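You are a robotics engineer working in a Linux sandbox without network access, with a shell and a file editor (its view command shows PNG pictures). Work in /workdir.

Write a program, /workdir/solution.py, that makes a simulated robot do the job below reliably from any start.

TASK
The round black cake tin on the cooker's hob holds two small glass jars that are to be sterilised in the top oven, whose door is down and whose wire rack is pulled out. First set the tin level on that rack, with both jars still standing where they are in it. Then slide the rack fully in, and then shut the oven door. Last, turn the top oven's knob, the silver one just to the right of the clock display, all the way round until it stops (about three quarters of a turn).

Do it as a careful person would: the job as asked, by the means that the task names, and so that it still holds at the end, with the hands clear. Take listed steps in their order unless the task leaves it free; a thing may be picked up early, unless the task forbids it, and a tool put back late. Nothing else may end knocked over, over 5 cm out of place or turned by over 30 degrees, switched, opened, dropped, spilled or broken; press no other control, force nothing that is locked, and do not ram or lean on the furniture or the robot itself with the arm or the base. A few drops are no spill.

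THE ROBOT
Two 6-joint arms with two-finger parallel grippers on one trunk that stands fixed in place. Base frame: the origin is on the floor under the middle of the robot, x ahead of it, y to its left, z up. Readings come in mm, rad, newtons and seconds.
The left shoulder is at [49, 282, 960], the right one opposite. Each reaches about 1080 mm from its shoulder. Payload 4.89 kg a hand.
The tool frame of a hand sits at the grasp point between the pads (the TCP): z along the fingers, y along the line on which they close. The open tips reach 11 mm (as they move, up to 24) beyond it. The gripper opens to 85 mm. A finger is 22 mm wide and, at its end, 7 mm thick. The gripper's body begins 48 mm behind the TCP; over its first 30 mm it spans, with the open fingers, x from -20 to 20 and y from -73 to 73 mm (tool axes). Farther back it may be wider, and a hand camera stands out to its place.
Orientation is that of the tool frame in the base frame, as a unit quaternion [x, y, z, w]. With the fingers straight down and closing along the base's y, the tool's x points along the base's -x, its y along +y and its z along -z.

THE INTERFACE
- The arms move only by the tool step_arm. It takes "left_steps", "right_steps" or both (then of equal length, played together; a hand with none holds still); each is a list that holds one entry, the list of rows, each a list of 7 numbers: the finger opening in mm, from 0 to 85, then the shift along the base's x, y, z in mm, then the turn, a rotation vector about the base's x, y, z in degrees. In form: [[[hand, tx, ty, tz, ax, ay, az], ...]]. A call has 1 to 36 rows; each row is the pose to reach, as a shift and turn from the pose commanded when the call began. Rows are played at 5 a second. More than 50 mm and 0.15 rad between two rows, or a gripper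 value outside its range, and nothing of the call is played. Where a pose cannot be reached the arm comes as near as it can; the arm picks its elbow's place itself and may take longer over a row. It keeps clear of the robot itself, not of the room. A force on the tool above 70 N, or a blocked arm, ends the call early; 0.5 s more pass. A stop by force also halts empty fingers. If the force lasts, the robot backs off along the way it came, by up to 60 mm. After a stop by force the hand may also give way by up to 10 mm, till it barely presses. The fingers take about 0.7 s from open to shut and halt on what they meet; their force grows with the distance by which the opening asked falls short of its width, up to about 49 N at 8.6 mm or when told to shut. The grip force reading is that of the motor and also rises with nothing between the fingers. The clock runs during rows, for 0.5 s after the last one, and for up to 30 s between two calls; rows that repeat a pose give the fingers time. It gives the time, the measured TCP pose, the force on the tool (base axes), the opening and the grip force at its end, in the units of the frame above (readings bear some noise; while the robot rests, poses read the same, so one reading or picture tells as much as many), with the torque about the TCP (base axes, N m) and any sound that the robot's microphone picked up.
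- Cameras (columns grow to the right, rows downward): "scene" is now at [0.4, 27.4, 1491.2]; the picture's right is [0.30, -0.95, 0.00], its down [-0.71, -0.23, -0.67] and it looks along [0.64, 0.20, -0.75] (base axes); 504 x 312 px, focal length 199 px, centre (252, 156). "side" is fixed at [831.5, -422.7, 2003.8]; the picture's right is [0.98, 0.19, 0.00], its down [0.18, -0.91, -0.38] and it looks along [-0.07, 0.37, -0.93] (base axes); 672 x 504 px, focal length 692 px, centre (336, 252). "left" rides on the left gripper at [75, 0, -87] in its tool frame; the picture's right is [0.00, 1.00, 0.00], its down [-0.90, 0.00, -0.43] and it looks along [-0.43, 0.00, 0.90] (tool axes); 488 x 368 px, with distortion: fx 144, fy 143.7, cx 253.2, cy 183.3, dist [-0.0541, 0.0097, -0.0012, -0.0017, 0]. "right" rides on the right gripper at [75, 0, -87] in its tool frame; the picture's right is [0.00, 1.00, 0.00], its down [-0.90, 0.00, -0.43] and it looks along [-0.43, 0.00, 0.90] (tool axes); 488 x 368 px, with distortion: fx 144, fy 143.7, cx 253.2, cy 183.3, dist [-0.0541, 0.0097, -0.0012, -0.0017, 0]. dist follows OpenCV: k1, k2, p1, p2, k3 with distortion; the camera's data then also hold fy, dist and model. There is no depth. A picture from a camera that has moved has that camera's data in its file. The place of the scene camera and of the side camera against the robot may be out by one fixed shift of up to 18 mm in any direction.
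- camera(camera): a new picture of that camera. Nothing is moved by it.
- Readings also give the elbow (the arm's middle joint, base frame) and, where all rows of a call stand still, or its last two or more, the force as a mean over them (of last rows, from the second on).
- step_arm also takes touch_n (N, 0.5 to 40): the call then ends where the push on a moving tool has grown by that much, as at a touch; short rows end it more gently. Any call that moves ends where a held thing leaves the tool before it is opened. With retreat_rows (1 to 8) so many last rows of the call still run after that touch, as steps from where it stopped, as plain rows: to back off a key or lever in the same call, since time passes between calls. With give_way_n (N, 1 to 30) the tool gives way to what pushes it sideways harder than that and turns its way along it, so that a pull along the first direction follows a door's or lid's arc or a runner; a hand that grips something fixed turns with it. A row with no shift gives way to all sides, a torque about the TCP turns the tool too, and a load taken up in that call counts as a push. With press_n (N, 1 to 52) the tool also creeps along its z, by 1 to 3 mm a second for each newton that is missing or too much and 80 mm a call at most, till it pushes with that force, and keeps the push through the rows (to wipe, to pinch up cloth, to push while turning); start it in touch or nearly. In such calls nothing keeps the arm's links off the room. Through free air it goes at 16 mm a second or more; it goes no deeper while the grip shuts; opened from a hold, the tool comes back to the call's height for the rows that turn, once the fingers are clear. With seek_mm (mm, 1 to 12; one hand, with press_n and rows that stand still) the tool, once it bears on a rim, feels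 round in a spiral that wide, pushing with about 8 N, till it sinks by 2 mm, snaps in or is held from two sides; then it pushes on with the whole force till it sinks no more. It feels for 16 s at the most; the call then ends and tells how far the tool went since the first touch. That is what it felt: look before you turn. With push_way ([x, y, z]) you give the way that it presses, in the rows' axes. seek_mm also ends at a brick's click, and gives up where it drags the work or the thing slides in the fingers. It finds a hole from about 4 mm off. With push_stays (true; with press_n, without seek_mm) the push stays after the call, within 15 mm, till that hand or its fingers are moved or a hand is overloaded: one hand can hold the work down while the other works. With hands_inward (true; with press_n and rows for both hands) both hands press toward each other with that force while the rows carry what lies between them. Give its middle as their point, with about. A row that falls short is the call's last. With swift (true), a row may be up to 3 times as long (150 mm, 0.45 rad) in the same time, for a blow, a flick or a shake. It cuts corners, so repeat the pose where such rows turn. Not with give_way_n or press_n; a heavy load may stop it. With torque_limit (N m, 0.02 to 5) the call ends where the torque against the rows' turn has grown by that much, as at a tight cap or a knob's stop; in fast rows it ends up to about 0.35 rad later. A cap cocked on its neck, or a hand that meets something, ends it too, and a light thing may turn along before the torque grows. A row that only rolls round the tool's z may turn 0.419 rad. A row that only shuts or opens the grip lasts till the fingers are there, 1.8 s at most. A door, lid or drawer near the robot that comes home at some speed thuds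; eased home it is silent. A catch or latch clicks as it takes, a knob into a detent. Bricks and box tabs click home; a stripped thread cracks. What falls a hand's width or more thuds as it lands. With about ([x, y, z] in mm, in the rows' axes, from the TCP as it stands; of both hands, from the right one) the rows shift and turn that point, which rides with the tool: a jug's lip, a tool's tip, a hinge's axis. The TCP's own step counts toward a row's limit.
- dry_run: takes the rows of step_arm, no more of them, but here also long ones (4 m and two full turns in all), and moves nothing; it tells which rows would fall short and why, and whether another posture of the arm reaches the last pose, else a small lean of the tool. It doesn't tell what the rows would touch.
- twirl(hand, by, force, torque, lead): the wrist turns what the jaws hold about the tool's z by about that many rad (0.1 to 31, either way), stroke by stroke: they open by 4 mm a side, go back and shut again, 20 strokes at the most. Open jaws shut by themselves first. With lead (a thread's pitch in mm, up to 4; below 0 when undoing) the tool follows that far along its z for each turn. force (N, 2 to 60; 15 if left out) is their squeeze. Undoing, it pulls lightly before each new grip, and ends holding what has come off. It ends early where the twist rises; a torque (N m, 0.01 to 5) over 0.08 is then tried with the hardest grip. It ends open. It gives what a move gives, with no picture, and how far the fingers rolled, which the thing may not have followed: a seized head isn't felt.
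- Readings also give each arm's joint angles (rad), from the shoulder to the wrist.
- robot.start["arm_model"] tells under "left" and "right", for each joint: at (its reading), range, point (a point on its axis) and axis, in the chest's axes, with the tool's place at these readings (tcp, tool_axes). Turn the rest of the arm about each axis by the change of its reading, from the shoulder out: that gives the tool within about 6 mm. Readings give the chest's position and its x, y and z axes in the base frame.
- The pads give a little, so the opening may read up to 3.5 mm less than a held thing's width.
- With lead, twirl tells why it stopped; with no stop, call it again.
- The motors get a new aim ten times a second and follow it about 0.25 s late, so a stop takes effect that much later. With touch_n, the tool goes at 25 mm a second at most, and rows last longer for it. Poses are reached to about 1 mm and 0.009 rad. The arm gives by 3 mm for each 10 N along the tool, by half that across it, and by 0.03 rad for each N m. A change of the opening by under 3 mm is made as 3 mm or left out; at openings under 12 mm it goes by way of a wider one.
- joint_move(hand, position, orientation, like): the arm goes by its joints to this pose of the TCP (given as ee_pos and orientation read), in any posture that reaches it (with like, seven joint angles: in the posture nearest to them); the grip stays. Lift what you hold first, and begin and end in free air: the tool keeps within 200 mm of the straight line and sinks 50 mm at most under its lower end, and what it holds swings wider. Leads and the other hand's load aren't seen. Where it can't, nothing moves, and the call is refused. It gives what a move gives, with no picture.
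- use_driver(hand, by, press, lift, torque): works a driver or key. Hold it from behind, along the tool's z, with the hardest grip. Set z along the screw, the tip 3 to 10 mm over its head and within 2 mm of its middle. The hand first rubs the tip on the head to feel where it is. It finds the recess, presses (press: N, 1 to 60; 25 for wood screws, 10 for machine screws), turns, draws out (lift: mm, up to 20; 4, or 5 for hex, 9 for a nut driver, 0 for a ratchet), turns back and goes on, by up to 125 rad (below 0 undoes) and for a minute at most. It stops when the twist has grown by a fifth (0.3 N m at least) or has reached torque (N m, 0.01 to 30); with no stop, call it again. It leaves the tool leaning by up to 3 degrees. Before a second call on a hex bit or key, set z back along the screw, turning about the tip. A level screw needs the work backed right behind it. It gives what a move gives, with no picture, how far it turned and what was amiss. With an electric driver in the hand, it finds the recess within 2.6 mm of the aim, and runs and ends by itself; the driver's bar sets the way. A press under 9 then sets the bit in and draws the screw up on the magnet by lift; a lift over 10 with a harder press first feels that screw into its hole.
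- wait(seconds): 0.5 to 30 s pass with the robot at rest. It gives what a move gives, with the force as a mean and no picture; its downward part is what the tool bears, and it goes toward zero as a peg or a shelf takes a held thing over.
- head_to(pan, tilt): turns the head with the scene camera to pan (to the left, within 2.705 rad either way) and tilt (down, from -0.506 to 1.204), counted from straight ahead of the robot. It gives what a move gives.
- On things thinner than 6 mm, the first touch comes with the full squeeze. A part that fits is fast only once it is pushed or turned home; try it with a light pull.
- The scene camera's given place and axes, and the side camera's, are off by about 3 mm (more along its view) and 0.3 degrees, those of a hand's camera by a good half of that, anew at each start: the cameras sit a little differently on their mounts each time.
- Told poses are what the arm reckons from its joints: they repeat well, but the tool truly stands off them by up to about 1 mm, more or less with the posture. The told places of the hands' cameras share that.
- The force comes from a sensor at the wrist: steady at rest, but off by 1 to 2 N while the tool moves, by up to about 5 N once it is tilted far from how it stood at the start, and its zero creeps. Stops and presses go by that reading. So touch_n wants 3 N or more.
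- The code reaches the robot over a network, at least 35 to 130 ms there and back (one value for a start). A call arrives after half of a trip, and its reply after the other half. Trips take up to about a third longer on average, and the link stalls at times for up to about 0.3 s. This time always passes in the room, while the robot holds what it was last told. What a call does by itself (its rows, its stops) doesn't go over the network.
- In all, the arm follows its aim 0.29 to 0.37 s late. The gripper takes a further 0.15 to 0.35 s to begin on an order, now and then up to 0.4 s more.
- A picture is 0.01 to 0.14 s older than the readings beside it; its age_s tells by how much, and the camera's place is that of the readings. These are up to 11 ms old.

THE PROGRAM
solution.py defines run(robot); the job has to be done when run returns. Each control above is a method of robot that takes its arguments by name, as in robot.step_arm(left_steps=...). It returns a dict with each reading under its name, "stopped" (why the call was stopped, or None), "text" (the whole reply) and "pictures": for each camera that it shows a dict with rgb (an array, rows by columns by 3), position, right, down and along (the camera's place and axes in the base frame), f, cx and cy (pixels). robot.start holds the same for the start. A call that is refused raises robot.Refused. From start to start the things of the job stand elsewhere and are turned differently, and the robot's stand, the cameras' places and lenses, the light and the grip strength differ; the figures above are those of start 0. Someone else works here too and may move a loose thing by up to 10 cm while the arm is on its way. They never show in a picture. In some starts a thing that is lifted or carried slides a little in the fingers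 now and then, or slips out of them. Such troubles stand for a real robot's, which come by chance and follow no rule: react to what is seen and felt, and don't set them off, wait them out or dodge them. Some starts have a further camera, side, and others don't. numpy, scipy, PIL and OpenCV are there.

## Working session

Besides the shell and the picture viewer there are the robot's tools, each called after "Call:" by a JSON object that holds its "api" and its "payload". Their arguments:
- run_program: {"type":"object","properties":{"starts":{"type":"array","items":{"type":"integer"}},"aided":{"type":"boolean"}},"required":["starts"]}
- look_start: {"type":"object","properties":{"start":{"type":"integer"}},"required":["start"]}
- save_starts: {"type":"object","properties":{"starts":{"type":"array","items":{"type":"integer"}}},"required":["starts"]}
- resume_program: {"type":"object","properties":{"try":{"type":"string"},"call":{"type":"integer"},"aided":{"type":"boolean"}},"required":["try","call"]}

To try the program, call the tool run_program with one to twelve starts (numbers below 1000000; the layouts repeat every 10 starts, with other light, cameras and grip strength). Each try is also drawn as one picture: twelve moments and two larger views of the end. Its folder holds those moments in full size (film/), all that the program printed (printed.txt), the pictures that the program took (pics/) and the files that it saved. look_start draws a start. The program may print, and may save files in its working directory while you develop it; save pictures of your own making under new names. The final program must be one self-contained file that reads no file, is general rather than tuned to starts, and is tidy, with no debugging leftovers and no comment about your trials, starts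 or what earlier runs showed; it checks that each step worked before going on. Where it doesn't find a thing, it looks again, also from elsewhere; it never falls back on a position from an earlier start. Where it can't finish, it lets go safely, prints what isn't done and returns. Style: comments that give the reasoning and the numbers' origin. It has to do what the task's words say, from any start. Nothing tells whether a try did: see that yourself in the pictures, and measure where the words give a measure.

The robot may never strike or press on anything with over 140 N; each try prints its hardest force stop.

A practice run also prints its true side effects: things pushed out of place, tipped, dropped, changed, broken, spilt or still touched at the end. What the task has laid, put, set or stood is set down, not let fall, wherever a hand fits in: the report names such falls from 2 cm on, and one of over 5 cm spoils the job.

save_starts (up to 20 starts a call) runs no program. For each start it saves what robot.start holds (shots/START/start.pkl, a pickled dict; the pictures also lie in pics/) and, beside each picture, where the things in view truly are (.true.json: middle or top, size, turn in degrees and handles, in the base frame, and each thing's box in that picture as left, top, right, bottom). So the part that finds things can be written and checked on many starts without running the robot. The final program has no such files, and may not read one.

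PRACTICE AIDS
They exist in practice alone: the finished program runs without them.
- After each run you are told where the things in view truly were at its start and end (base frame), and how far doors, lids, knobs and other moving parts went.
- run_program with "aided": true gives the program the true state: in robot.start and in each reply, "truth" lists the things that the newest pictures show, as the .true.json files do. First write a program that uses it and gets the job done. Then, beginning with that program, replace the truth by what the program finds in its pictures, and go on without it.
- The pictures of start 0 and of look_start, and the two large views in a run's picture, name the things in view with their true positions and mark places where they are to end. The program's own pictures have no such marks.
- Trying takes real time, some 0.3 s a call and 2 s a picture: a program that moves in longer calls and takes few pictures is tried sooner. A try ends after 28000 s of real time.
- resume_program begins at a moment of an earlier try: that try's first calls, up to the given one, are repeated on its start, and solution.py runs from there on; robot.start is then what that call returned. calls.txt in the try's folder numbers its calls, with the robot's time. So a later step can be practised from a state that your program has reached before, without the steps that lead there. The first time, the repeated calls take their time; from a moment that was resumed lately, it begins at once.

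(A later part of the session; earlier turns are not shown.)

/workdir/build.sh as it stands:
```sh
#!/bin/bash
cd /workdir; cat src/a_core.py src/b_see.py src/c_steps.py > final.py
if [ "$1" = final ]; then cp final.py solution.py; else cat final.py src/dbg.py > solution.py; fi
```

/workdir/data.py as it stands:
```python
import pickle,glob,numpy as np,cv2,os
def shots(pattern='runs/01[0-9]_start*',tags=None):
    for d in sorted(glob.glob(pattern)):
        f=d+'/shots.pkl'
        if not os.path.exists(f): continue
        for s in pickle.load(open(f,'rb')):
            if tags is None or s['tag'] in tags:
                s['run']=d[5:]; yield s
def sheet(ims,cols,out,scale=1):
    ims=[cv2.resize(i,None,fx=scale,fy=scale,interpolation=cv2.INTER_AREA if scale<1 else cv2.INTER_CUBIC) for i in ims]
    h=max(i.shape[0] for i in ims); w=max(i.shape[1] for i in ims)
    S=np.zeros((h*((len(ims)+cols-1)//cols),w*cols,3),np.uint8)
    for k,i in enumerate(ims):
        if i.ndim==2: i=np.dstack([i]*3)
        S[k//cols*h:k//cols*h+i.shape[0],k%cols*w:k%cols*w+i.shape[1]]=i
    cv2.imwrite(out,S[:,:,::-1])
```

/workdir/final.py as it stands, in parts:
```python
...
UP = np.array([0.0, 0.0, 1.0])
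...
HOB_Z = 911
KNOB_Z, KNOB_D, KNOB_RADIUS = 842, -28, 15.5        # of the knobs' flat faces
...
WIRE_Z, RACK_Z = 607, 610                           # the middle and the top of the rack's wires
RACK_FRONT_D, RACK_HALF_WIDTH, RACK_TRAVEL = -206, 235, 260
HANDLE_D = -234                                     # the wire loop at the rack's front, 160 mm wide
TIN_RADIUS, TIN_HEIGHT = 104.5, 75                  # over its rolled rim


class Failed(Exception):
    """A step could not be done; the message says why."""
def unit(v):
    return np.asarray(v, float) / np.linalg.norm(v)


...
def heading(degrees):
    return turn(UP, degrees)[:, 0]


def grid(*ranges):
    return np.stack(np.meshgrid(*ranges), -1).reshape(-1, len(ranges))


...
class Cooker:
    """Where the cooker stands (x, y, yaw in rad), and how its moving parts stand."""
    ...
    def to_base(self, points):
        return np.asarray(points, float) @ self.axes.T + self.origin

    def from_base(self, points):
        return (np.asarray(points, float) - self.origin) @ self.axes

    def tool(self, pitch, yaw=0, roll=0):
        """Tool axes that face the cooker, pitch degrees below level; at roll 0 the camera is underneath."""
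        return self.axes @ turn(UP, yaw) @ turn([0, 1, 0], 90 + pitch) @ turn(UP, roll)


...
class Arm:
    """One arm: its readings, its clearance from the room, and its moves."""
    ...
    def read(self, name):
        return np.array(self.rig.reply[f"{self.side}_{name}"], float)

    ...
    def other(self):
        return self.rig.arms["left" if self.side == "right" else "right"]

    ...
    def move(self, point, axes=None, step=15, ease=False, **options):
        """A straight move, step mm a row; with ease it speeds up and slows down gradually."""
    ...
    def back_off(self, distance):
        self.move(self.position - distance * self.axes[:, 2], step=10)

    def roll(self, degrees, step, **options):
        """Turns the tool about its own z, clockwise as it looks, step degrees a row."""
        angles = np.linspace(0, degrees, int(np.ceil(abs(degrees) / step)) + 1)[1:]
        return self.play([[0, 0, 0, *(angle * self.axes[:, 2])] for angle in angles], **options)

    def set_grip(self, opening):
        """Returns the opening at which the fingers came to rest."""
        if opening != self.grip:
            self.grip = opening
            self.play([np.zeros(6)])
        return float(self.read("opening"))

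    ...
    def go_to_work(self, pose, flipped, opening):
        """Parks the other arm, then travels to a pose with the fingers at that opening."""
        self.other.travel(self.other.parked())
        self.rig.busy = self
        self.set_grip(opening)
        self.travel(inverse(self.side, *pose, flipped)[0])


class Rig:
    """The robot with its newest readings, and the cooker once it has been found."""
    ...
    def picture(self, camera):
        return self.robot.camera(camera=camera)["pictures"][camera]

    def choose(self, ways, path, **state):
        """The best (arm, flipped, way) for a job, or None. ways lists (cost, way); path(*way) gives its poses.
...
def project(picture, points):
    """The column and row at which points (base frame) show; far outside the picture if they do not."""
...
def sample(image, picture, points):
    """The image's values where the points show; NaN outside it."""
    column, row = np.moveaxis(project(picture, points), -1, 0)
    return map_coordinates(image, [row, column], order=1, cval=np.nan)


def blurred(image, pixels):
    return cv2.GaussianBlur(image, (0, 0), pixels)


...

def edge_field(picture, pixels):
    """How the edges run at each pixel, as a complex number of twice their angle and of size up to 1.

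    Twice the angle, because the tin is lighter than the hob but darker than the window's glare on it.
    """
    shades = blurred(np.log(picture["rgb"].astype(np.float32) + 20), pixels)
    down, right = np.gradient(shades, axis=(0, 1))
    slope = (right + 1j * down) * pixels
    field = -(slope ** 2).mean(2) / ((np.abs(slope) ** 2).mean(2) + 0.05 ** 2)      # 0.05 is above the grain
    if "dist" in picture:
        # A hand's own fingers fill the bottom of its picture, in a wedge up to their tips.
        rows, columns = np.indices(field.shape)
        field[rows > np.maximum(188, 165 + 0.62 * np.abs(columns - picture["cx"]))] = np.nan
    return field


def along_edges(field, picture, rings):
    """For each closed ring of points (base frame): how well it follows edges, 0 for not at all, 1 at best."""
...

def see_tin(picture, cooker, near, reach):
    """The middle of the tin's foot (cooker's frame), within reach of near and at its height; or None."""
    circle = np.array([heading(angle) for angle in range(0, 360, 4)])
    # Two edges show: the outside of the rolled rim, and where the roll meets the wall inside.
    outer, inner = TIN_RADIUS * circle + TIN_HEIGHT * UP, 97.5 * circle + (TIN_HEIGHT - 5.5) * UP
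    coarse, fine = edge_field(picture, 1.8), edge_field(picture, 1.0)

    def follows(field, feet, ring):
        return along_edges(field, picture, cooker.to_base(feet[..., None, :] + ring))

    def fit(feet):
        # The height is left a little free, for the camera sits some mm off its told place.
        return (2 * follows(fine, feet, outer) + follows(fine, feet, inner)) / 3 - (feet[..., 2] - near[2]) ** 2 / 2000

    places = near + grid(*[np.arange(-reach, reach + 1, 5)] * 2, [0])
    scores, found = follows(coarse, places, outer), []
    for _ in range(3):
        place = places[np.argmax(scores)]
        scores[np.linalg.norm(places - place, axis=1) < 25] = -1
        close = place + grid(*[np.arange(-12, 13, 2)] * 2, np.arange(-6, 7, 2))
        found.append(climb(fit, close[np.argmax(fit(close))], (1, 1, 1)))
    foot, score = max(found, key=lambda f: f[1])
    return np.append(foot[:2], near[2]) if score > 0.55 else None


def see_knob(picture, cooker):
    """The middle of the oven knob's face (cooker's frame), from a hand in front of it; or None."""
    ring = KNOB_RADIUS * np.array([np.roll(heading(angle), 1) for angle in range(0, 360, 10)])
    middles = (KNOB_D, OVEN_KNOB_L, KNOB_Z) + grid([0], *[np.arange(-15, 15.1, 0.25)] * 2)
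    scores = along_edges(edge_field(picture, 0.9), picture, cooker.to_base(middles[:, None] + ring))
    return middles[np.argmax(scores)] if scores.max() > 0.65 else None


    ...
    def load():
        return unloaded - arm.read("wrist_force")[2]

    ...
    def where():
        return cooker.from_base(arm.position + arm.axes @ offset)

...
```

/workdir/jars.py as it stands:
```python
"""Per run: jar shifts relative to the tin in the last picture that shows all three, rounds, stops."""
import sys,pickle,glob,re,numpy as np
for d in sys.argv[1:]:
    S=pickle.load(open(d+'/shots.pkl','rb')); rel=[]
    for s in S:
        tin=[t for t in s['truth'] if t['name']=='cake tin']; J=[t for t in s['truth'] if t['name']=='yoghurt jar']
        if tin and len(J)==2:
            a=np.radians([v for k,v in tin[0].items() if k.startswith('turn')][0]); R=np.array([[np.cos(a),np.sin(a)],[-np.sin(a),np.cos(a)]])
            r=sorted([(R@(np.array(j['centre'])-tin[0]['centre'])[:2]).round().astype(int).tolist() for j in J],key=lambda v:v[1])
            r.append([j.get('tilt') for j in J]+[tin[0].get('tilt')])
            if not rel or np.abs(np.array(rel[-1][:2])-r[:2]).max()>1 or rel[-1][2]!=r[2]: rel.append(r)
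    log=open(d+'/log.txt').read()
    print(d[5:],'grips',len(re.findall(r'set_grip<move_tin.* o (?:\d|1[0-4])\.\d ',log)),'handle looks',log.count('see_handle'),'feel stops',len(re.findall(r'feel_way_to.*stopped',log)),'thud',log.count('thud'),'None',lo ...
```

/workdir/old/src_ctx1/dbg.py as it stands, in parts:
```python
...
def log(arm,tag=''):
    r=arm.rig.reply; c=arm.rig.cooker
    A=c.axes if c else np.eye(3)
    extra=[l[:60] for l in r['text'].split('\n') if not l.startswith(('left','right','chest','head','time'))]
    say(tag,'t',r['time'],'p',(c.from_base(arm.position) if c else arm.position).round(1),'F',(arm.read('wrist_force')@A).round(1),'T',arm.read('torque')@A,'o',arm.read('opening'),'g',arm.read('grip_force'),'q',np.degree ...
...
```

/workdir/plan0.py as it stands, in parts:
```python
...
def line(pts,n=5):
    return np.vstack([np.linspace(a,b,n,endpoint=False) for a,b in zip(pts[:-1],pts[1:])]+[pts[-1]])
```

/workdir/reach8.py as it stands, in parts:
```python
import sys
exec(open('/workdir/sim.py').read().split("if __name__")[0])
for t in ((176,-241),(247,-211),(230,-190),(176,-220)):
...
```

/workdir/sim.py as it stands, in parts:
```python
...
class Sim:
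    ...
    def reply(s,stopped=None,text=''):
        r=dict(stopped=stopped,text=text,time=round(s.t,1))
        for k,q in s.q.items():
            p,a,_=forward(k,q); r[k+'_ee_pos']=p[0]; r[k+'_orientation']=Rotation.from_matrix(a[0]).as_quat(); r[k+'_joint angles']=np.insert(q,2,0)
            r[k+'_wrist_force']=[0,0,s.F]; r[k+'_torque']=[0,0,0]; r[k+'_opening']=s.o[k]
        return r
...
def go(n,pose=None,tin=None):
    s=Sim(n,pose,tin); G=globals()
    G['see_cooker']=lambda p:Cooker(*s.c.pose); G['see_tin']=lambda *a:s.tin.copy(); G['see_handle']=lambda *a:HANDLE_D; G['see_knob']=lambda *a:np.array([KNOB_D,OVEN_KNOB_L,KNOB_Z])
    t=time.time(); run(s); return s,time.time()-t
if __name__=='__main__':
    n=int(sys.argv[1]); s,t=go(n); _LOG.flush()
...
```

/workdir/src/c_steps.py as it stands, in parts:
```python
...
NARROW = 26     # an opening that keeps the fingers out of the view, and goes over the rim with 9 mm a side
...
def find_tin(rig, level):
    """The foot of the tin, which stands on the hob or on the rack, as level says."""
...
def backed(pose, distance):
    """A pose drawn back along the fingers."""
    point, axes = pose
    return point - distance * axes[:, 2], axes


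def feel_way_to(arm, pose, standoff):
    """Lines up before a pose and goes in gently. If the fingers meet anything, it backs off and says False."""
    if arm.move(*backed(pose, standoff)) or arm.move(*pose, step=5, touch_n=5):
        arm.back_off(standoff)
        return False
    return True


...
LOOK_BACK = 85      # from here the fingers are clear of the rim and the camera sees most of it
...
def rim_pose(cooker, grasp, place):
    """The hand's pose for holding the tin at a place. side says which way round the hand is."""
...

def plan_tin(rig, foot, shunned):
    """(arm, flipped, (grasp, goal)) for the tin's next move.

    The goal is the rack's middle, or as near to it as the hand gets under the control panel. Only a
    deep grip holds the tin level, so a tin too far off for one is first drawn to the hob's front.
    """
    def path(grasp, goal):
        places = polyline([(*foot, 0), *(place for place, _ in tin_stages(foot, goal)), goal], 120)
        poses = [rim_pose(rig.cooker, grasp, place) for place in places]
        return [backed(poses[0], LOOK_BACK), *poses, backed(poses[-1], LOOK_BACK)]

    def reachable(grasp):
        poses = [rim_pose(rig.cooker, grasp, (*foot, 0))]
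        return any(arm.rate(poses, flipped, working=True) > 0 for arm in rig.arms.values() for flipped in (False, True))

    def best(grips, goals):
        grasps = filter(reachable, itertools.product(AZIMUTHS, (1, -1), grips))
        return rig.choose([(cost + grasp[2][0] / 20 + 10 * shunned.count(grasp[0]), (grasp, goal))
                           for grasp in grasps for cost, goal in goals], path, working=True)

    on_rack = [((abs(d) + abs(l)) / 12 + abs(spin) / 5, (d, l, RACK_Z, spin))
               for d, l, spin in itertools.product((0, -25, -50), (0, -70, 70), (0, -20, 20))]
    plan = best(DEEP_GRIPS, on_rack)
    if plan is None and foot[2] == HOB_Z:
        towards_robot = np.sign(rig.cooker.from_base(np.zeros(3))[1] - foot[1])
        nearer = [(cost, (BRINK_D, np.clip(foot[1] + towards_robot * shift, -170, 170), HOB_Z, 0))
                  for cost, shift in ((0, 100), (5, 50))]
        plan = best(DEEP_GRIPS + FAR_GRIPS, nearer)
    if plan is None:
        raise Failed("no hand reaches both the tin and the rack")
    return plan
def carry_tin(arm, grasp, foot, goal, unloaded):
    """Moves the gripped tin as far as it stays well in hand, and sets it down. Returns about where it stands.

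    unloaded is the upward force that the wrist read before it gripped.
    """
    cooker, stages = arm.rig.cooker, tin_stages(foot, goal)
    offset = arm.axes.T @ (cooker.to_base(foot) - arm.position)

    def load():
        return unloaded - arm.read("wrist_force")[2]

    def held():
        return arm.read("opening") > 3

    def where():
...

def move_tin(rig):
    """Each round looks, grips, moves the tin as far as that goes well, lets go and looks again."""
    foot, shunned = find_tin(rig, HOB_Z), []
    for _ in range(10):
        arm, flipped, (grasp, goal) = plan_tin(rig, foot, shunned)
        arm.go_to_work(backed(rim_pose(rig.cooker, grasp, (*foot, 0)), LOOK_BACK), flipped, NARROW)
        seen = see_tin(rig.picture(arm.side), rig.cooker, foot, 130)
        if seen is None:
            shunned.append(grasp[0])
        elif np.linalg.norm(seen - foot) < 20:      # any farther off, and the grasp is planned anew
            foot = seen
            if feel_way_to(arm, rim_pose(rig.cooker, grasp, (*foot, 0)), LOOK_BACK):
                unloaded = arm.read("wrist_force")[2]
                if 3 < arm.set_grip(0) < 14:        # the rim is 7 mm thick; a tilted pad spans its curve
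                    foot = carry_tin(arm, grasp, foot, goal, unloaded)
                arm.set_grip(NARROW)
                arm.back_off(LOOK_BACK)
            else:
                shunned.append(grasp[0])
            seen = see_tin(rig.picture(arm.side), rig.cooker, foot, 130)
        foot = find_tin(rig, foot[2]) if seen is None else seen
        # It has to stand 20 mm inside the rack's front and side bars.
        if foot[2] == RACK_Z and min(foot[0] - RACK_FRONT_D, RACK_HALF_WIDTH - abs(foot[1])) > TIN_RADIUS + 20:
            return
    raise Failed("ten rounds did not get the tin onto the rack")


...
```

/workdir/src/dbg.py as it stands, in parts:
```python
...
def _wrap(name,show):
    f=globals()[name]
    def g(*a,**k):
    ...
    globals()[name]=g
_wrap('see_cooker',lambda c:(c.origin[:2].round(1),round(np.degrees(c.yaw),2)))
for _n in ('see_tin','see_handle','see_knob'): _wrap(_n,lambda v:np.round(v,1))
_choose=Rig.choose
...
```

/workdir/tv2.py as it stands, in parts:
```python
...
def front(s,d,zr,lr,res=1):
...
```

```bash
cd /workdir && cat > jd2.py <<'E'
import numpy as np,pickle,sys
exec(open('final.py').read())
D=pickle.load(open('jd.pkl','rb'))
def tensor(picture,sd,si,eps):
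    shades=blurred(np.log(picture['rgb'].astype(np.float32)+20),sd)
    down,right=np.gradient(shades,axis=(0,1)); slope=(right+1j*down)
    a=-(slope**2).mean(2); e=(np.abs(slope)**2).mean(2)
    if si: a=blurred(a.real,si)+1j*blurred(a.imag,si); e=blurred(e,si)
    f=a/(e+eps**2)
    rows, columns = np.indices(f.shape)
    f[rows > np.maximum(188, 165 + 0.62 * np.abs(columns - picture["cx"]))] = np.nan
    return f
circle=np.array([heading(a) for a in range(0,360,8)])
G=grid(np.arange(-72,73,2),np.arange(-72,73,2),[0]); G=G[np.linalg.norm(G,axis=1)<=72]
def detect(d,sd,si,eps,rings):
    c=Cooker(*d['cooker']); F=tensor(d['pic'],sd,si,eps)
    sc=np.mean([along_edges(F,d['pic'],c.to_base(d['foot']+G[:,None]+r*circle+z*UP)) for r,z in rings],0)
    a=np.argmax(sc); s2=np.where(np.linalg.norm(G-G[a],axis=1)>50,sc,-1); b=np.argmax(s2)
    P=G[[a,b],:2]; e=min(np.linalg.norm(P-d['rel'],axis=1).max(),np.linalg.norm(P[::-1]-d['rel'],axis=1).max())
    far=np.min([np.linalg.norm(G[:,:2]-r,axis=1) for r in d['rel']],0)
    return e,sc[b],sc[far>12].max()
for par in [(0.7,0.9,0.025),(0.7,0,0.025),(0.7,0.6,0.04),(0.6,0.9,0.015),(1.0,0,0.05)]:
  for rings in [((23,73),(25,7)),((21,72),(26,69),(25,7),(22,16))]:
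    R=np.array([detect(d,*par,rings) for d in D])
    print(par,len(rings),'err',np.percentile(R[:,0],[50,90,100]).round(1),'n>6',(R[:,0]>6).sum(),'score',np.percentile(R[:,1],[0,10,50]).round(2),'false',np.percentile(R[:,2],[50,90,100]).round(2),'margin',np.percentile(R[:,1]-R[:,2],[0,10,50]).round(2))
E
python jd2.py
```

```text
(0.7, 0.9, 0.025) 2 err [ 2.9  4.9 59.6] n>6 2 score [0.34 0.43 0.52] false [0.32 0.4  0.47] margin [-0.05  0.04  0.21]
(0.7, 0.9, 0.025) 4 err [ 2.5  6.1 61.6] n>6 7 score [0.29 0.41 0.47] false [0.29 0.38 0.45] margin [-0.05  0.1   0.16]
(0.7, 0, 0.025) 2 err [ 2.9  4.7 59.6] n>6 2 score [0.34 0.42 0.48] false [0.3  0.38 0.46] margin [-0.01  0.07  0.2 ]
(0.7, 0, 0.025) 4 err [ 2.7  5.  60.1] n>6 5 score [0.28 0.37 0.43] false [0.27 0.35 0.46] margin [-0.05  0.09  0.15]
(0.7, 0.6, 0.04) 2 err [ 2.8  4.7 59.6] n>6 2 score [0.28 0.35 0.47] false [0.26 0.35 0.41] margin [-0.03  0.02  0.2 ]
(0.7, 0.6, 0.04) 4 err [ 2.3  6.1 59.6] n>6 7 score [0.24 0.33 0.42] false [0.25 0.32 0.42] margin [-0.06  0.07  0.16]
(0.6, 0.9, 0.015) 2 err [ 2.8  4.5 21.2] n>6 1 score [0.36 0.48 0.54] false [0.35 0.42 0.51] margin [-0.05  0.09  0.21]
(0.6, 0.9, 0.015) 4 err [ 2.4  6.2 64. ] n>6 8 score [0.3  0.44 0.5 ] false [0.32 0.4  0.49] margin [-0.05  0.11  0.16]
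(1.0, 0, 0.05) 2 err [ 3.4  5.6 66.6] n>6 6 score [0.21 0.27 0.38] false [0.24 0.31 0.36] margin [-0.07 -0.03  0.16]
(1.0, 0, 0.05) 4 err [ 2.5  6.  61.5] n>6 7 score [0.19 0.25 0.34] false [0.21 0.28 0.38] margin [-0.08  0.01  0.12]
```

```bash
cd /workdir && cat > jd3.py <<'E'
exec(open('jd2.py').read().split('def detect')[0])
import data
def fields(picture,sd,si,eps):
    shades=blurred(np.log(picture['rgb'].astype(np.float32)+20),sd)
    down,right=np.gradient(shades,axis=(0,1)); slope=(right+1j*down)
    a=-(slope**2).mean(2); e=(np.abs(slope)**2).mean(2)
    a=blurred(a.real,si)+1j*blurred(a.imag,si); e=blurred(e,si)
    return a/(e+eps**2), e/(e+eps**2)
ims=[];res=[]
for d in D:
    c=Cooker(*d['cooker']); F=tensor(d['pic'],0.6,0.9,0.015)
    sc=np.mean([along_edges(F,d['pic'],c.to_base(d['foot']+G[:,None]+r*circle+z*UP)) for r,z in ((23,73),(25,7))],0)
    a=np.argmax(sc); s2=np.where(np.linalg.norm(G-G[a],axis=1)>50,sc,-1); b=np.argmax(s2)
    P=G[[a,b],:2]
    if np.linalg.norm(P-d['rel'],axis=1).max()>np.linalg.norm(P[::-1]-d['rel'],axis=1).max(): P=P[::-1]
    view=c.from_base(d['pic']['position'])-d['foot']; u=unit(view[:2])
    res.append([[(p-r)@u,(p-r)@[-u[1],u[0]]] for p,r in zip(P,d['rel'])])
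    far=np.min([np.linalg.norm(G[:,:2]-r,axis=1) for r in d['rel']],0)
    m=sc[b]-sc[far>12].max()
    im=d['pic']['rgb'].copy(); cen=project(d['pic'],c.to_base(d['foot']+40*UP)).astype(int)
    im=cv2.resize(im,None,fx=2,fy=2,interpolation=cv2.INTER_CUBIC)
    for p in P:
        for r,z in ((23,73),(25,7)):
            for q in project(d['pic'],c.to_base(d['foot']+[*p,z]+r*circle[::2])): cv2.circle(im,tuple((q*2+0.5).round().astype(int)),0,(0,255,0),-1)
    im=np.pad(im,((200,200),(200,200),(0,0)))[cen[1]*2+50:cen[1]*2+350,cen[0]*2+50:cen[0]*2+350].copy()
    cv2.putText(im,f"{d['run']} {m:.2f}",(2,12),0,0.4,(255,255,0)); ims.append((m,im))
res=np.array(res).reshape(-1,2); print(np.median(res,0),np.std(np.clip(res,-6,6),0))
ims.sort(key=lambda v:v[0]); data.sheet([i for _,i in ims[:8]],4,'v/j2.png')
E
python jd3.py
```

```text
[-1.15784527 -0.9616861 ] [1.94974935 1.61077205]
```

View /workdir/v/j2.png

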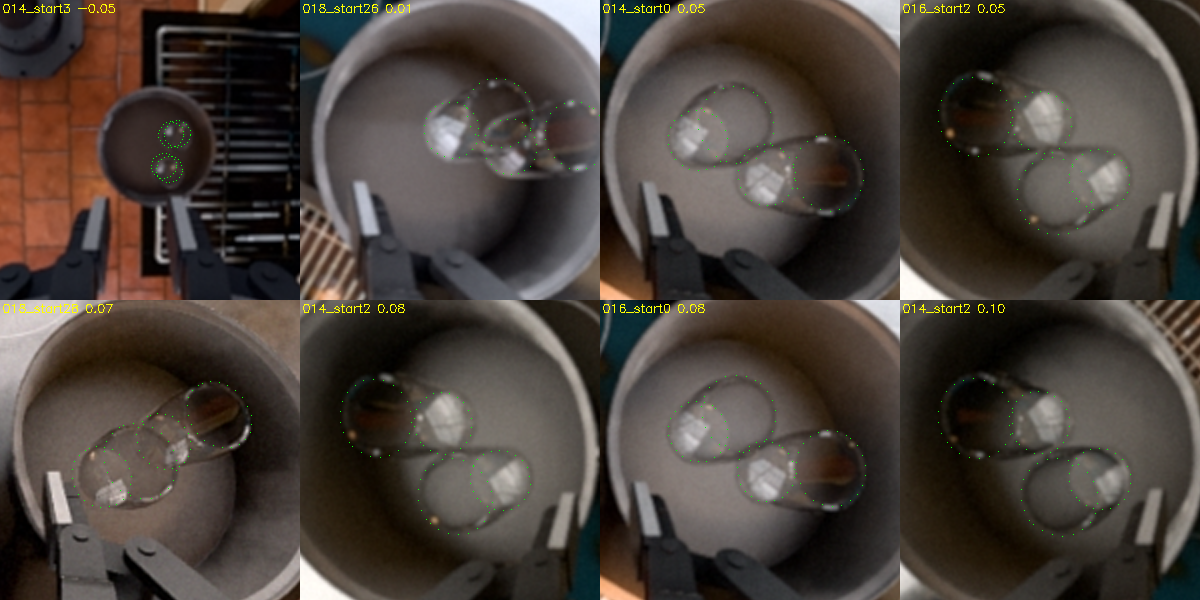

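```bash
cd /workdir && cat > jd4.py <<'E'
exec(open('jd2.py').read().split('def detect')[0])
D=[d for d in D if not (d['run']=='014_start3' and d['foot'][2]<700)]
def detect(d,sd,si,eps,rings,comb):
    c=Cooker(*d['cooker']); F=tensor(d['pic'],sd,si,eps)
    parts=np.array([along_edges(F,d['pic'],c.to_base(d['foot']+G[:,None]+r*circle+z*UP)) for r,z in rings])
    sc=parts.mean(0) if comb=='mean' else (parts.mean(0)+parts.min(0))/2
    a=np.argmax(sc); s2=np.where(np.linalg.norm(G-G[a],axis=1)>50,sc,-1); b=np.argmax(s2)
    P=G[[a,b],:2]; e=min(np.linalg.norm(P-d['rel'],axis=1).max(),np.linalg.norm(P[::-1]-d['rel'],axis=1).max())
    far=np.min([np.linalg.norm(G[:,:2]-r,axis=1) for r in d['rel']],0)
    return e,sc[b],sc[far>12].max(),s2[far>12].max(),sc[far>40].max()
for par in [(0.6,0.9,0.015),(0.7,0,0.015),(0.6,0,0.015),(0.8,0,0.012),(0.6,0.6,0.015),(0.6,0.9,0.008)]:
  for comb in ('mean','min'):
    R=np.array([detect(d,*par,((22.5,72.5),(25,7)),comb) for d in D])
    print(par,comb,'err',np.percentile(R[:,0],[50,90,100]).round(1),'score',np.percentile(R[:,1],[0,10,50]).round(2),'margin2',np.percentile(R[:,1]-R[:,3],[0,5,50]).round(2),'empty',np.percentile(R[:,4],[50,100]).round(2))
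E
python jd4.py
```

```text
(0.6, 0.9, 0.015) mean err [3.4 5.3 7.8] score [0.36 0.49 0.54] margin2 [0.02 0.09 0.24] empty [0.3  0.48]
(0.6, 0.9, 0.015) min err [3.4 5.7 7.8] score [0.34 0.44 0.5 ] margin2 [0.07 0.09 0.24] empty [0.26 0.38]
(0.7, 0, 0.015) mean err [ 3.1  4.5 62.1] score [0.35 0.46 0.51] margin2 [0.   0.08 0.2 ] empty [0.3  0.45]
(0.7, 0, 0.015) min err [ 3.4  5.8 49.7] score [0.28 0.4  0.47] margin2 [0.   0.06 0.2 ] empty [0.26 0.37]
(0.6, 0, 0.015) mean err [ 3.1  4.4 62.1] score [0.34 0.45 0.51] margin2 [0.   0.09 0.21] empty [0.29 0.44]
(0.6, 0, 0.015) min err [ 3.2  4.9 49.7] score [0.28 0.4  0.46] margin2 [0.   0.08 0.2 ] empty [0.26 0.36]
(0.8, 0, 0.012) mean err [ 3.3  5.6 62.1] score [0.35 0.46 0.51] margin2 [0.   0.06 0.2 ] empty [0.31 0.46]
(0.8, 0, 0.012) min err [ 3.4  5.8 70.5] score [0.3  0.41 0.48] margin2 [0.   0.06 0.19] empty [0.28 0.38]
(0.6, 0.6, 0.015) mean err [3.  4.5 6.2] score [0.36 0.49 0.54] margin2 [0.02 0.1  0.23] empty [0.3  0.48]
(0.6, 0.6, 0.015) min err [3.4 5.2 7.4] score [0.33 0.44 0.51] margin2 [0.06 0.09 0.25] empty [0.26 0.38]
(0.6, 0.9, 0.008) mean err [ 3.4  5.5 74.9] score [0.37 0.5  0.55] margin2 [0.   0.09 0.23] empty [0.33 0.49]
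(0.6, 0.9, 0.008) min err [3.5 5.5 7.4] score [0.35 0.46 0.52] margin2 [0.   0.09 0.23] empty [0.28 0.39]
```

```bash
cd /workdir && cp -r src old/src_018 && python - <<'E'
p='src/a_core.py'; s=open(p).read()
s=s.replace("""TIN_RADIUS, TIN_HEIGHT = 104.5, 75                  # over its rolled rim
""","""TIN_RADIUS, TIN_HEIGHT = 104.5, 75                  # over its rolled rim
JAR_RADIUS, JAR_TOP = 27, 72                        # the jar's mouth, above the tin's foot
""")
open(p,'w').write(s)

p='src/b_see.py'; s=open(p).read()
s=s.replace('''def edge_field(picture, pixels):
    """How the edges run at each pixel, as a complex number of twice their angle and of size up to 1.

    Twice the angle, because the tin is lighter than the hob but darker than the window's glare on it.
    """
    shades = blurred(np.log(picture["rgb"].astype(np.float32) + 20), pixels)
    down, right = np.gradient(shades, axis=(0, 1))
    slope = (right + 1j * down) * pixels
    field = -(slope ** 2).mean(2) / ((np.abs(slope) ** 2).mean(2) + 0.05 ** 2)      # 0.05 is above the grain
''','''def edge_field(picture, pixels, faint=0.05, spread=0.1):
    """How the edges run at each pixel, as a complex number of twice their angle and of size up to 1.

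    Twice the angle, because the tin is lighter than the hob but darker than the window's glare on it.
    Steps under faint count little; 0.05 is above the grain. spread merges the two flanks of a thin line.
    """
    shades = blurred(np.log(picture["rgb"].astype(np.float32) + 20), pixels)
    down, right = np.gradient(shades * pixels, axis=(0, 1))
    rr, dd, rd = (blurred(product.mean(2), spread) for product in (right * right, down * down, right * down))
    field = (dd - rr - 2j * rd) / (rr + dd + faint ** 2)
''')
s=s.replace('''def see_tin(picture, cooker, near, reach):
    """The middle of the tin's foot (cooker's frame), within reach of near and at its height; or None."""
    circle = np.array([heading(angle) for angle in range(0, 360, 4)])
    # Two edges show: the outside of the rolled rim, and where the roll meets the wall inside.
    outer, inner = TIN_RADIUS * circle + TIN_HEIGHT * UP, 97.5 * circle + (TIN_HEIGHT - 5.5) * UP
''','''def level_ring(radius, height, count):
    return np.array([radius * heading(360 * k / count) + height * UP for k in range(count)])


def see_tin(picture, cooker, near, reach):
    """The middle of the tin's foot (cooker's frame), within reach of near and at its height; or None."""
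    # Two edges show: the outside of the rolled rim, and where the roll meets the wall inside.
    outer, inner = level_ring(TIN_RADIUS, TIN_HEIGHT, 90), level_ring(97.5, TIN_HEIGHT - 5.5, 90)
''')
s=s.replace('''def see_knob(picture, cooker):
    """The middle of the oven knob's face (cooker's frame), from a hand in front of it; or None."""
    ring = KNOB_RADIUS * np.array([np.roll(heading(angle), 1) for angle in range(0, 360, 10)])
''','''def see_jars(picture, cooker, foot):
    """Where the two jars stand, counted from the tin's foot; None unless both show upright."""
    places = grid(*[np.arange(-70, 71, 2)] * 2, [0])
    places = places[np.linalg.norm(places, axis=1) < 97.5 - JAR_RADIUS]
    # Clear glass shows only as thin, faint lines, but the tin's inside is plain.
    field = edge_field(picture, 0.6, faint=0.009, spread=0.6)
    mouth, base = (along_edges(field, picture, cooker.to_base(foot + places[:, None] + ring))
                   for ring in (level_ring(22.5, JAR_TOP, 45), level_ring(25, 7, 45)))
    # The weaker ring counts most: an upright jar has both, one above the other.
    scores = (mouth + base + 2 * np.minimum(mouth, base)) / 4
    first = np.argmax(scores)
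    second = np.argmax(np.where(np.linalg.norm(places - places[first], axis=1) > 2 * JAR_RADIUS - 4, scores, -1))
    return places[[first, second]].astype(float) if scores[second] > 0.3 else None


def see_knob(picture, cooker):
    """The middle of the oven knob's face (cooker's frame), from a hand in front of it; or None."""
    ring = np.roll(level_ring(KNOB_RADIUS, 0, 36), 1, axis=1)       # stood up to face along d
''')
open(p,'w').write(s)

p='src/c_steps.py'; s=open(p).read()
s=s.replace('''def plan_tin(rig, foot, shunned):
    """(arm, flipped, (grasp, goal)) for the tin's next move.

    The goal is the rack's middle, or as near to it as the hand gets under the control panel. Only a
    deep grip holds the tin level, so a tin too far off for one is first drawn to the hob's front.
    """''','''def plan_tin(rig, foot, shunned, jars_well):
    """(arm, flipped, (grasp, goal)) for the tin's next move.

    The goal is the rack's middle, or as near to it as the hand gets under the control panel; while the
    jars need seeing to, it is the rack's front, where the panel does not cover them. Only a deep grip
    holds the tin level, so a tin too far off for one is first drawn to the hob's front.
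    """''')
s=s.replace('''    on_rack = [((abs(d) + abs(l)) / 12 + abs(spin) / 5, (d, l, RACK_Z, spin))
               for d, l, spin in itertools.product((0, -25, -50), (0, -70, 70), (0, -20, 20))]
''','''    depths = (0, -25, -50) if jars_well else (RACK_FRONT_D + TIN_RADIUS,)
    on_rack = [((abs(d) + abs(l)) / 12 + abs(spin) / 5, (d, l, RACK_Z, spin))
               for d, l, spin in itertools.product(depths, (0, -70, 70), (0, -20, 20))]
''')
a=s.index('def move_tin(rig):'); b=s.index('# ----',a)
s=s[:a]+'''def draw_jar(rig, start, end):
    """Dips the shut fingers into a jar's mouth and draws it along the tin's floor. False if no hand gets at it."""
    cooker = rig.cooker

    def path(pitch, yaw, roll):
        # The tips go 14 mm into the mouth. They have 8 mm of play there, so they go that far past the end.
        dips = [backed((cooker.to_base(place + JAR_TOP * UP), cooker.tool(pitch, yaw, roll)), 24 - 14)
                for place in (start, end + 8 * unit(end - start), end)]
        return [backed(dips[0], 60), *dips, backed(dips[-1], 60)]

    # Any flatter than 60 degrees, and the gripper's body would meet the tin's rim.
    ways = [((90 - way[0]) / 5, way) for way in itertools.product((90, 75, 60), range(0, 360, 45), range(0, 360, 90))]
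    chosen = rig.choose(ways, path, working=True)
    if chosen is None:
        return False
    arm, flipped, way = chosen
    above, dip, past, there, _ = path(*way)
    arm.go_to_work(above, flipped, 0)
    if feel_way_to(arm, dip, 60):
        if not arm.move(*past, step=4, touch_n=4):
            arm.move(*there, step=4)
        arm.back_off(60)
    return True


def tend_jars(arm, near, homes):
    """Looks into the tin from where the hand is; jars that a slip has sent sliding go back to their homes.

    Returns the tin's foot, or None if it does not show, and whether both jars stand where they should.
    """
    rig, view, flipped = arm.rig, (arm.position, arm.axes), arm.flipped
    for draws_left in range(4, -1, -1):
        picture = rig.picture(arm.side)
        foot = see_tin(picture, rig.cooker, near, 130)
        jars = None if foot is None else see_jars(picture, rig.cooker, foot)
        if jars is None:
            break
        jars = min(jars, jars[::-1], key=lambda pair: np.linalg.norm(pair - homes))
        astray = np.linalg.norm(jars - homes, axis=1) > 14      # twice the error of two pictures
        if not astray.any():
            return foot, True
        # The jar whose home is least taken up by the other goes first.
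        first = np.argmax(astray * np.linalg.norm(homes - jars[::-1], axis=1))
        if not (draws_left and draw_jar(rig, foot + jars[first], foot + homes[first])):
            break
        arm.go_to_work(view, flipped, NARROW)
    return foot, False


def move_tin(rig):
    """Each round looks, grips, moves the tin as far as that goes well, lets go and looks again."""
    cooker, foot = rig.cooker, find_tin(rig, HOB_Z)
    shunned, homes, jars_well = [], None, True      # homes: where the jars stood in the tin at first
    for _ in range(10):
        arm, flipped, (grasp, goal) = plan_tin(rig, foot, shunned, jars_well)
        arm.go_to_work(backed(rim_pose(cooker, grasp, (*foot, 0)), LOOK_BACK), flipped, NARROW)
        picture = rig.picture(arm.side)
        seen = see_tin(picture, cooker, foot, 130)
        if seen is not None and homes is None:
            homes = see_jars(picture, cooker, seen)
        if seen is None or homes is None:
            shunned.append(grasp[0])
        elif np.linalg.norm(seen - foot) < 20:      # any farther off, and the grasp is planned anew
            foot = seen
            if feel_way_to(arm, rim_pose(cooker, grasp, (*foot, 0)), LOOK_BACK):
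                unloaded, axes = arm.read("wrist_force")[2], arm.axes
                if 3 < arm.set_grip(0) < 14:        # the rim is 7 mm thick; a tilted pad spans its curve
                    foot = carry_tin(arm, grasp, foot, goal, unloaded)
                    homes = homes @ axes @ arm.axes.T       # the tin has turned with the hand
                arm.set_grip(NARROW)
                arm.back_off(LOOK_BACK)
            else:
                shunned.append(grasp[0])
            seen, jars_well = tend_jars(arm, foot, homes)
            if not jars_well:
                shunned.append(grasp[0])            # so that the next look is from another side
        foot = find_tin(rig, foot[2]) if seen is None else seen
        # It has to stand 20 mm inside the rack's front and side bars.
        margin = min(foot[0] - RACK_FRONT_D, RACK_HALF_WIDTH - abs(foot[1])) - TIN_RADIUS
        if foot[2] == RACK_Z and margin > 20 and jars_well:
            return
    raise Failed("ten rounds did not get the tin onto the rack with both jars standing in their places")


'''+s[b:]
open(p,'w').write(s)
p='src/dbg.py'; s=open(p).read()
s=s.replace("for _n in ('see_tin','see_handle','see_knob'): _wrap(_n,lambda v:np.round(v,1))","for _n in ('see_tin','see_handle','see_knob','see_jars'): _wrap(_n,lambda v:np.round(v,1).tolist())")
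open(p,'w').write(s)
E
./build.sh
sed -i "s/k.startswith('turn')/k=='yaw'/" jars.py; python jars.py runs/016_* runs/017_* runs/018_* | cut -c1-200
cat > jd5.py <<'E'
import numpy as np,pickle
src=open('final.py').read().replace("    return places[[first, second]].astype(float) if scores[second] > 0.3 else None","    return places[[first, second]], scores[second]")
exec(src); D=pickle.load(open('jd.pkl','rb')); R=[]
for d in D:
    c=Cooker(*d['cooker']); f=see_tin(d['pic'],c,d['foot']+[5,-4,0],60)
    P,sc=see_jars(d['pic'],c,f); P=P[:,:2]
    R.append((round(float(sc),2),round(float(min(np.linalg.norm(P-d['rel'],axis=1).max(),np.linalg.norm(P[::-1]-d['rel'],axis=1).max())),1),round(float(np.linalg.norm(f-d['foot'])),1),d['run']))
print(sorted(R)[:8]); print(sorted(R,key=lambda r:-r[1])[:6]); print(max(r[2] for r in R))
E
python jd5.py
```

```text
016_start0 grips 1 handle looks 3 feel stops 2 thud 0 None 0 [[[0, -33], [-1, 32], [0, 0, 0]]]
016_start12 grips 3 handle looks 1 feel stops 0 thud 0 None 1 [[[-1, -32], [0, 33], [0, 0, 0]], [[1, -33], [0, 32], [0, 0, 0]], [[3, -33], [2, 32], [0, 0, 0]], [[1, -33], [1, 33], [0, 0, 0]]]
016_start2 grips 3 handle looks 1 feel stops 0 thud 0 None 1 [[[-1, -32], [0, 33], [0, 0, 0]], [[0, -34], [1, 30], [0, 0, 0]]]
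016_start3 grips 1 handle looks 1 feel stops 0 thud 1 None 0 [[[0, -32], [0, 32], [0, 0, 0]], [[2, -33], [0, 31], [0, 0, 0]]]
017_start4 grips 1 handle looks 1 feel stops 0 thud 1 None 0 [[[1, -32], [0, 33], [0, 0, 0]], [[3, -32], [2, 33], [0, 0, 0]]]
017_start5 grips 3 handle looks 1 feel stops 0 thud 0 None 1 [[[1, -32], [1, 32], [0, 0, 0]], [[-3, -30], [2, 34], [0, 0, 0]], [[-2, -28], [2, 38], [0, 0, 0]]]
017_start6 grips 1 handle looks 1 feel stops 0 thud 0 None 0 [[[-1, -32], [0, 33], [0, 0, 0]]]
017_start7 grips 1 handle looks 1 feel stops 0 thud 0 None 0 [[[0, -33], [-1, 32], [0, 0, 0]]]
017_start8 grips 2 handle looks 1 feel stops 0 thud 0 None 1 [[[0, -33], [0, 31], [0, 0, 0]], [[-1, -33], [-3, 32], [0, 0, 0]], [[-1, -31], [-4, 33], [0, 0, 0]]]
017_start9 grips 1 handle looks 1 feel stops 0 thud 0 None 0 [[[0, -31], [0, 33], [0, 0, 0]], [[0, -33], [0, 32], [0, 0, 0]]]
018_start11 grips 1 handle looks 1 feel stops 0 thud 0 None 0 [[[0, -32], [0, 32], [0, 0, 0]]]
018_start13 grips 1 handle looks 1 feel stops 0 thud 0 None 0 [[[0, -32], [0, 32], [0, 0, 0]]]
018_start21 grips 1 handle looks 1 feel stops 0 thud 0 None 0 [[[0, -32], [0, 32], [0, 0, 0]]]
018_start23 grips 1 handle looks 1 feel stops 0 thud 0 None 0 [[[0, -32], [0, 32], [0, 0, 0]]]
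018_start24 grips 1 handle looks 1 feel stops 0 thud 0 None 0 [[[1, -32], [0, 33], [0, 0, 0]], [[1, -33], [1, 31], [0, 0, 0]]]
018_start26 grips 2 handle looks 1 feel stops 0 thud 0 None 0 [[[-1, -32], [0, 33], [0, 0, 0]], [[-24, 6], [-38, 58], [0, 0, 0]]]
018_start28 grips 2 handle looks 1 feel stops 0 thud 0 None 1 [[[0, -33], [1, 32], [0, 0, 0]], [[-2, -33], [-2, 31], [0, 0, 0]], [[-2, -32], [-1, 33], [0, 0, 0]]]
018_start30 grips 1 handle looks 1 feel stops 0 thud 0 None 0 [[[0, -33], [-1, 32], [0, 0, 0]]]
[(0.32, 4.3, 0.0, '018_start26'), (0.35, 5.2, 0.2, '017_start9'), (0.38, 1.6, 0.0, '017_start5'), (0.42, 3.5, 0.0, '018_start24'), (0.42, 3.7, 0.0, '017_start8'), (0.43, 2.0, 0.0, '018_start26'), (0.43, 3.3, 1.5, '017_start4'), (0.44, 4.5, 0.3, '017_start8')]
[(0.46, 19.2, 0.0, '014_start3'), (0.48, 7.8, 0.0, '016_start2'), (0.49, 7.4, 0.0, '018_start28'), (0.45, 6.3, 0.0, '018_start28'), (0.52, 6.2, 0.0, '017_start8'), (0.52, 5.8, 0.0, '016_start0')]
2.1
```

```bash
cd /workdir && cat >> jd5.py <<'E'
import data
order=list(np.argsort([r[0] for r in R])[:4])+list(np.argsort([-r[1] for r in R])[1:5]); ims=[]
for k in order:
    d=D[k]; c=Cooker(*d['cooker']); P,sc=see_jars(d['pic'],c,d['foot'])
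    im=d['pic']['rgb'].copy(); cen=project(d['pic'],c.to_base(d['foot']+40*UP)).astype(int)
    im=cv2.resize((255*(im/255)**0.6).astype(np.uint8),None,fx=2,fy=2,interpolation=cv2.INTER_CUBIC)
    for pts,col in ((P[:,:2],(0,255,0)),(d['rel'],(255,0,0))):
      for p in pts:
        for r,z in ((22.5,72),(25,7)):
            for q in project(d['pic'],c.to_base(d['foot']+[*p,0]+level_ring(r,z,20))): cv2.circle(im,tuple((q*2+0.5).round().astype(int)),0,col,-1)
    im=np.pad(im,((200,200),(200,200),(0,0)))[cen[1]*2+50:cen[1]*2+350,cen[0]*2+50:cen[0]*2+350].copy()
    cv2.putText(im,f"{R[k]}",(2,12),0,0.4,(255,255,0)); ims.append(im)
data.sheet(ims,4,'v/j2.png')
E
python jd5.py >/dev/null
```

```text
(no output)
```

View /workdir/v/j2.png

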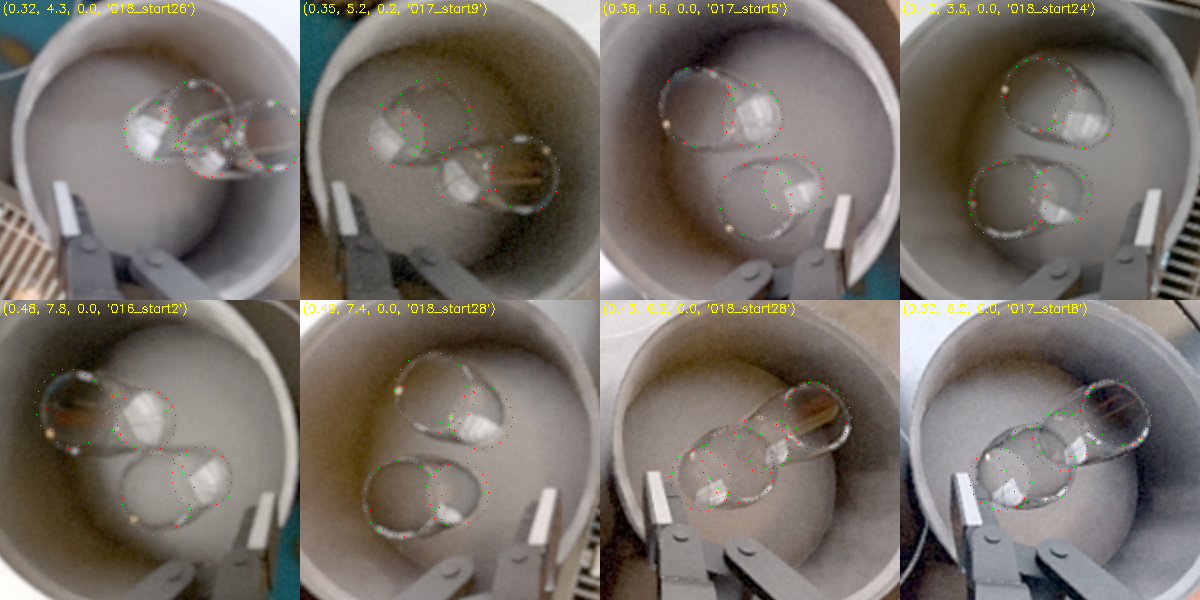

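```bash
cd /workdir && cat > jd6.py <<'E'
import numpy as np,pickle
exec(open('final.py').read()); D=pickle.load(open('jd.pkl','rb'))
D=[d for d in D if not (d['run']=='014_start3' and d['foot'][2]<700)]
rng=np.random.default_rng(0)
def spoil(pic):
    p=dict(pic); x=cv2.GaussianBlur(pic['rgb'].astype(np.float32),(0,0),0.7)*0.75
    p['rgb']=np.clip(x+rng.normal(0,2.0,x.shape[:2])[...,None]+rng.normal(0,1.0,x.shape),0,255).astype(np.uint8); return p
for d in D: d['bad']=spoil(d['pic'])
G=grid(*[np.arange(-70,71,2)]*2,[0]); G=G[np.linalg.norm(G,axis=1)<70.5]
def det(d,key,px,faint,spread,rings,tex):
    c=Cooker(*d['cooker']); pic=d[key]; F=edge_field(pic,px,faint,spread)
    m,b=(along_edges(F,pic,c.to_base(d['foot']+G[:,None]+level_ring(r,z,45))) for r,z in rings)
    sc=(m+b+2*np.minimum(m,b))/4
    if tex:
        pts=np.vstack([level_ring(r,z,10) for r,z in((12,7),(18,25))])
        sc=sc+tex*np.nan_to_num(np.nanmean(sample(np.abs(F),pic,c.to_base(d['foot']+G[:,None]+pts)),1))
    a=np.argmax(sc); s2=np.where(np.linalg.norm(G-G[a],axis=1)>50,sc,-1); k=np.argmax(s2); P=G[[a,k],:2]
    far=np.min([np.linalg.norm(G[:,:2]-r,axis=1) for r in d['rel']],0)
    return min(np.linalg.norm(P-d['rel'],axis=1).max(),np.linalg.norm(P[::-1]-d['rel'],axis=1).max()),sc[k],sc[k]-s2[far>12].max()
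import warnings; warnings.simplefilter('ignore')
for par in [(0.6,0.009,0.6),(0.8,0.012,0.8),(1.0,0.015,0.8),(1.0,0.015,1.2),(0.8,0.02,0.8)]:
  for tex in (0,0.5):
    out=[]
    for key in('pic','bad'):
        R=np.array([det(d,key,*par,((22.5,72),(25,7)),tex) for d in D])
        out+=['|',key,'err',np.percentile(R[:,0],[50,90]).round(1),'n>10',(R[:,0]>10).sum(),'score',np.percentile(R[:,1],[0,50]).round(2),'margin',np.percentile(R[:,2],[5,50]).round(2)]
    print(par,tex,*out,flush=True)
E
python jd6.py
```

```text
(0.6, 0.009, 0.6) 0 | pic err [3.4 5.6] n>10 0 score [0.32 0.5 ] margin [0.1  0.24] | bad err [3.5 6.5] n>10 0 score [0.29 0.44] margin [0.08 0.19]
(0.6, 0.009, 0.6) 0.5 | pic err [3.4 5.8] n>10 0 score [0.68 0.86] margin [0.11 0.22] | bad err [3.4 6.3] n>10 0 score [0.65 0.8 ] margin [0.09 0.18]
(0.8, 0.012, 0.8) 0 | pic err [3.5 6.3] n>10 0 score [0.32 0.51] margin [0.07 0.24] | bad err [3.6 6.9] n>10 1 score [0.29 0.46] margin [0.07 0.19]
(0.8, 0.012, 0.8) 0.5 | pic err [3.4 6.9] n>10 1 score [0.68 0.86] margin [0.08 0.21] | bad err [3.6 6.6] n>10 1 score [0.66 0.81] margin [0.07 0.18]
(1.0, 0.015, 0.8) 0 | pic err [3.6 6.6] n>10 0 score [0.31 0.5 ] margin [0.06 0.22] | bad err [3.8 7. ] n>10 1 score [0.29 0.46] margin [0.05 0.18]
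(1.0, 0.015, 0.8) 0.5 | pic err [3.7 6.9] n>10 2 score [0.69 0.86] margin [0.05 0.19] | bad err [3.7 6.9] n>10 2 score [0.67 0.81] margin [0.07 0.17]
(1.0, 0.015, 1.2) 0 | pic err [3.6 7.1] n>10 1 score [0.31 0.49] margin [0.05 0.21] | bad err [4.3 7. ] n>10 2 score [0.29 0.46] margin [0.04 0.17]
(1.0, 0.015, 1.2) 0.5 | pic err [3.7 7.4] n>10 2 score [0.68 0.83] margin [0.06 0.18] | bad err [4.9 7.1] n>10 2 score [0.63 0.79] margin [0.05 0.16]
(0.8, 0.02, 0.8) 0 | pic err [3.5 6.5] n>10 0 score [0.3  0.47] margin [0.07 0.23] | bad err [3.6 6.9] n>10 1 score [0.26 0.42] margin [0.05 0.18]
(0.8, 0.02, 0.8) 0.5 | pic err [3.2 6.5] n>10 0 score [0.61 0.78] margin [0.07 0.2 ] | bad err [3.4 6.5] n>10 0 score [0.56 0.72] margin [0.04 0.17]
```

```bash
cd /workdir && sed -i 's/if scores\[second\] > 0.3 else None/if scores[second] > 0.25 else None/' src/b_see.py && sed -i 's/axis=1) > 14      # twice the error of two pictures/axis=1) > 15      # each of two pictures may be 7 mm out/' src/c_steps.py && ./build.sh && sed -i "s/G\['see_handle'\]=/G['see_jars']=lambda *a:np.array([[0,32.,0],[0,-32.,0]]); G['see_handle']=/" sim.py && cat > jreach.py <<'E'
import sys
exec(open('/workdir/sim.py').read().split("if __name__")[0])
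Arm.go_to_work=lambda *a:None; feel_way_to=lambda *a:False
for n in (0,1,3,4,7,8,9):
    s=Sim(n); rig=Rig(s); rig.cooker=s.c; rig.reply=s.reply(); out=[]
    for name,foot in (('start',s.tin),('brink',np.array([100,-40,HOB_Z])),('r-165',np.array([-165,0,RACK_Z])),('r-101',np.array([-101,0,RACK_Z])),('r-50',np.array([-50,0,RACK_Z]))):
        out.append(name+' '+''.join('x.'[not draw_jar(rig,foot+66*heading(a),foot+np.array([0,32*np.sign(heading(a)[1]+.01),0]))] for a in (0,-60,60)))
    print(n,out,flush=True)
E
timeout 550 python jreach.py
```

```text
0 ['start x.x', 'brink xxx', 'r-165 xxx', 'r-101 xxx', 'r-50 .xx']
1 ['start xxx', 'brink xxx', 'r-165 xxx', 'r-101 xxx', 'r-50 .xx']
3 ['start xxx', 'brink xxx', 'r-165 xxx', 'r-101 xxx', 'r-50 .xx']
4 ['start xxx', 'brink xxx', 'r-165 xxx', 'r-101 xxx', 'r-50 .xx']
7 ['start xxx', 'brink xxx', 'r-165 xxx', 'r-101 xxx', 'r-50 .xx']
8 ['start ...', 'brink xxx', 'r-165 xxx', 'r-101 xxx', 'r-50 .xx']
9 ['start xxx', 'brink xxx', 'r-165 xxx', 'r-101 xxx', 'r-50 .xx']
```

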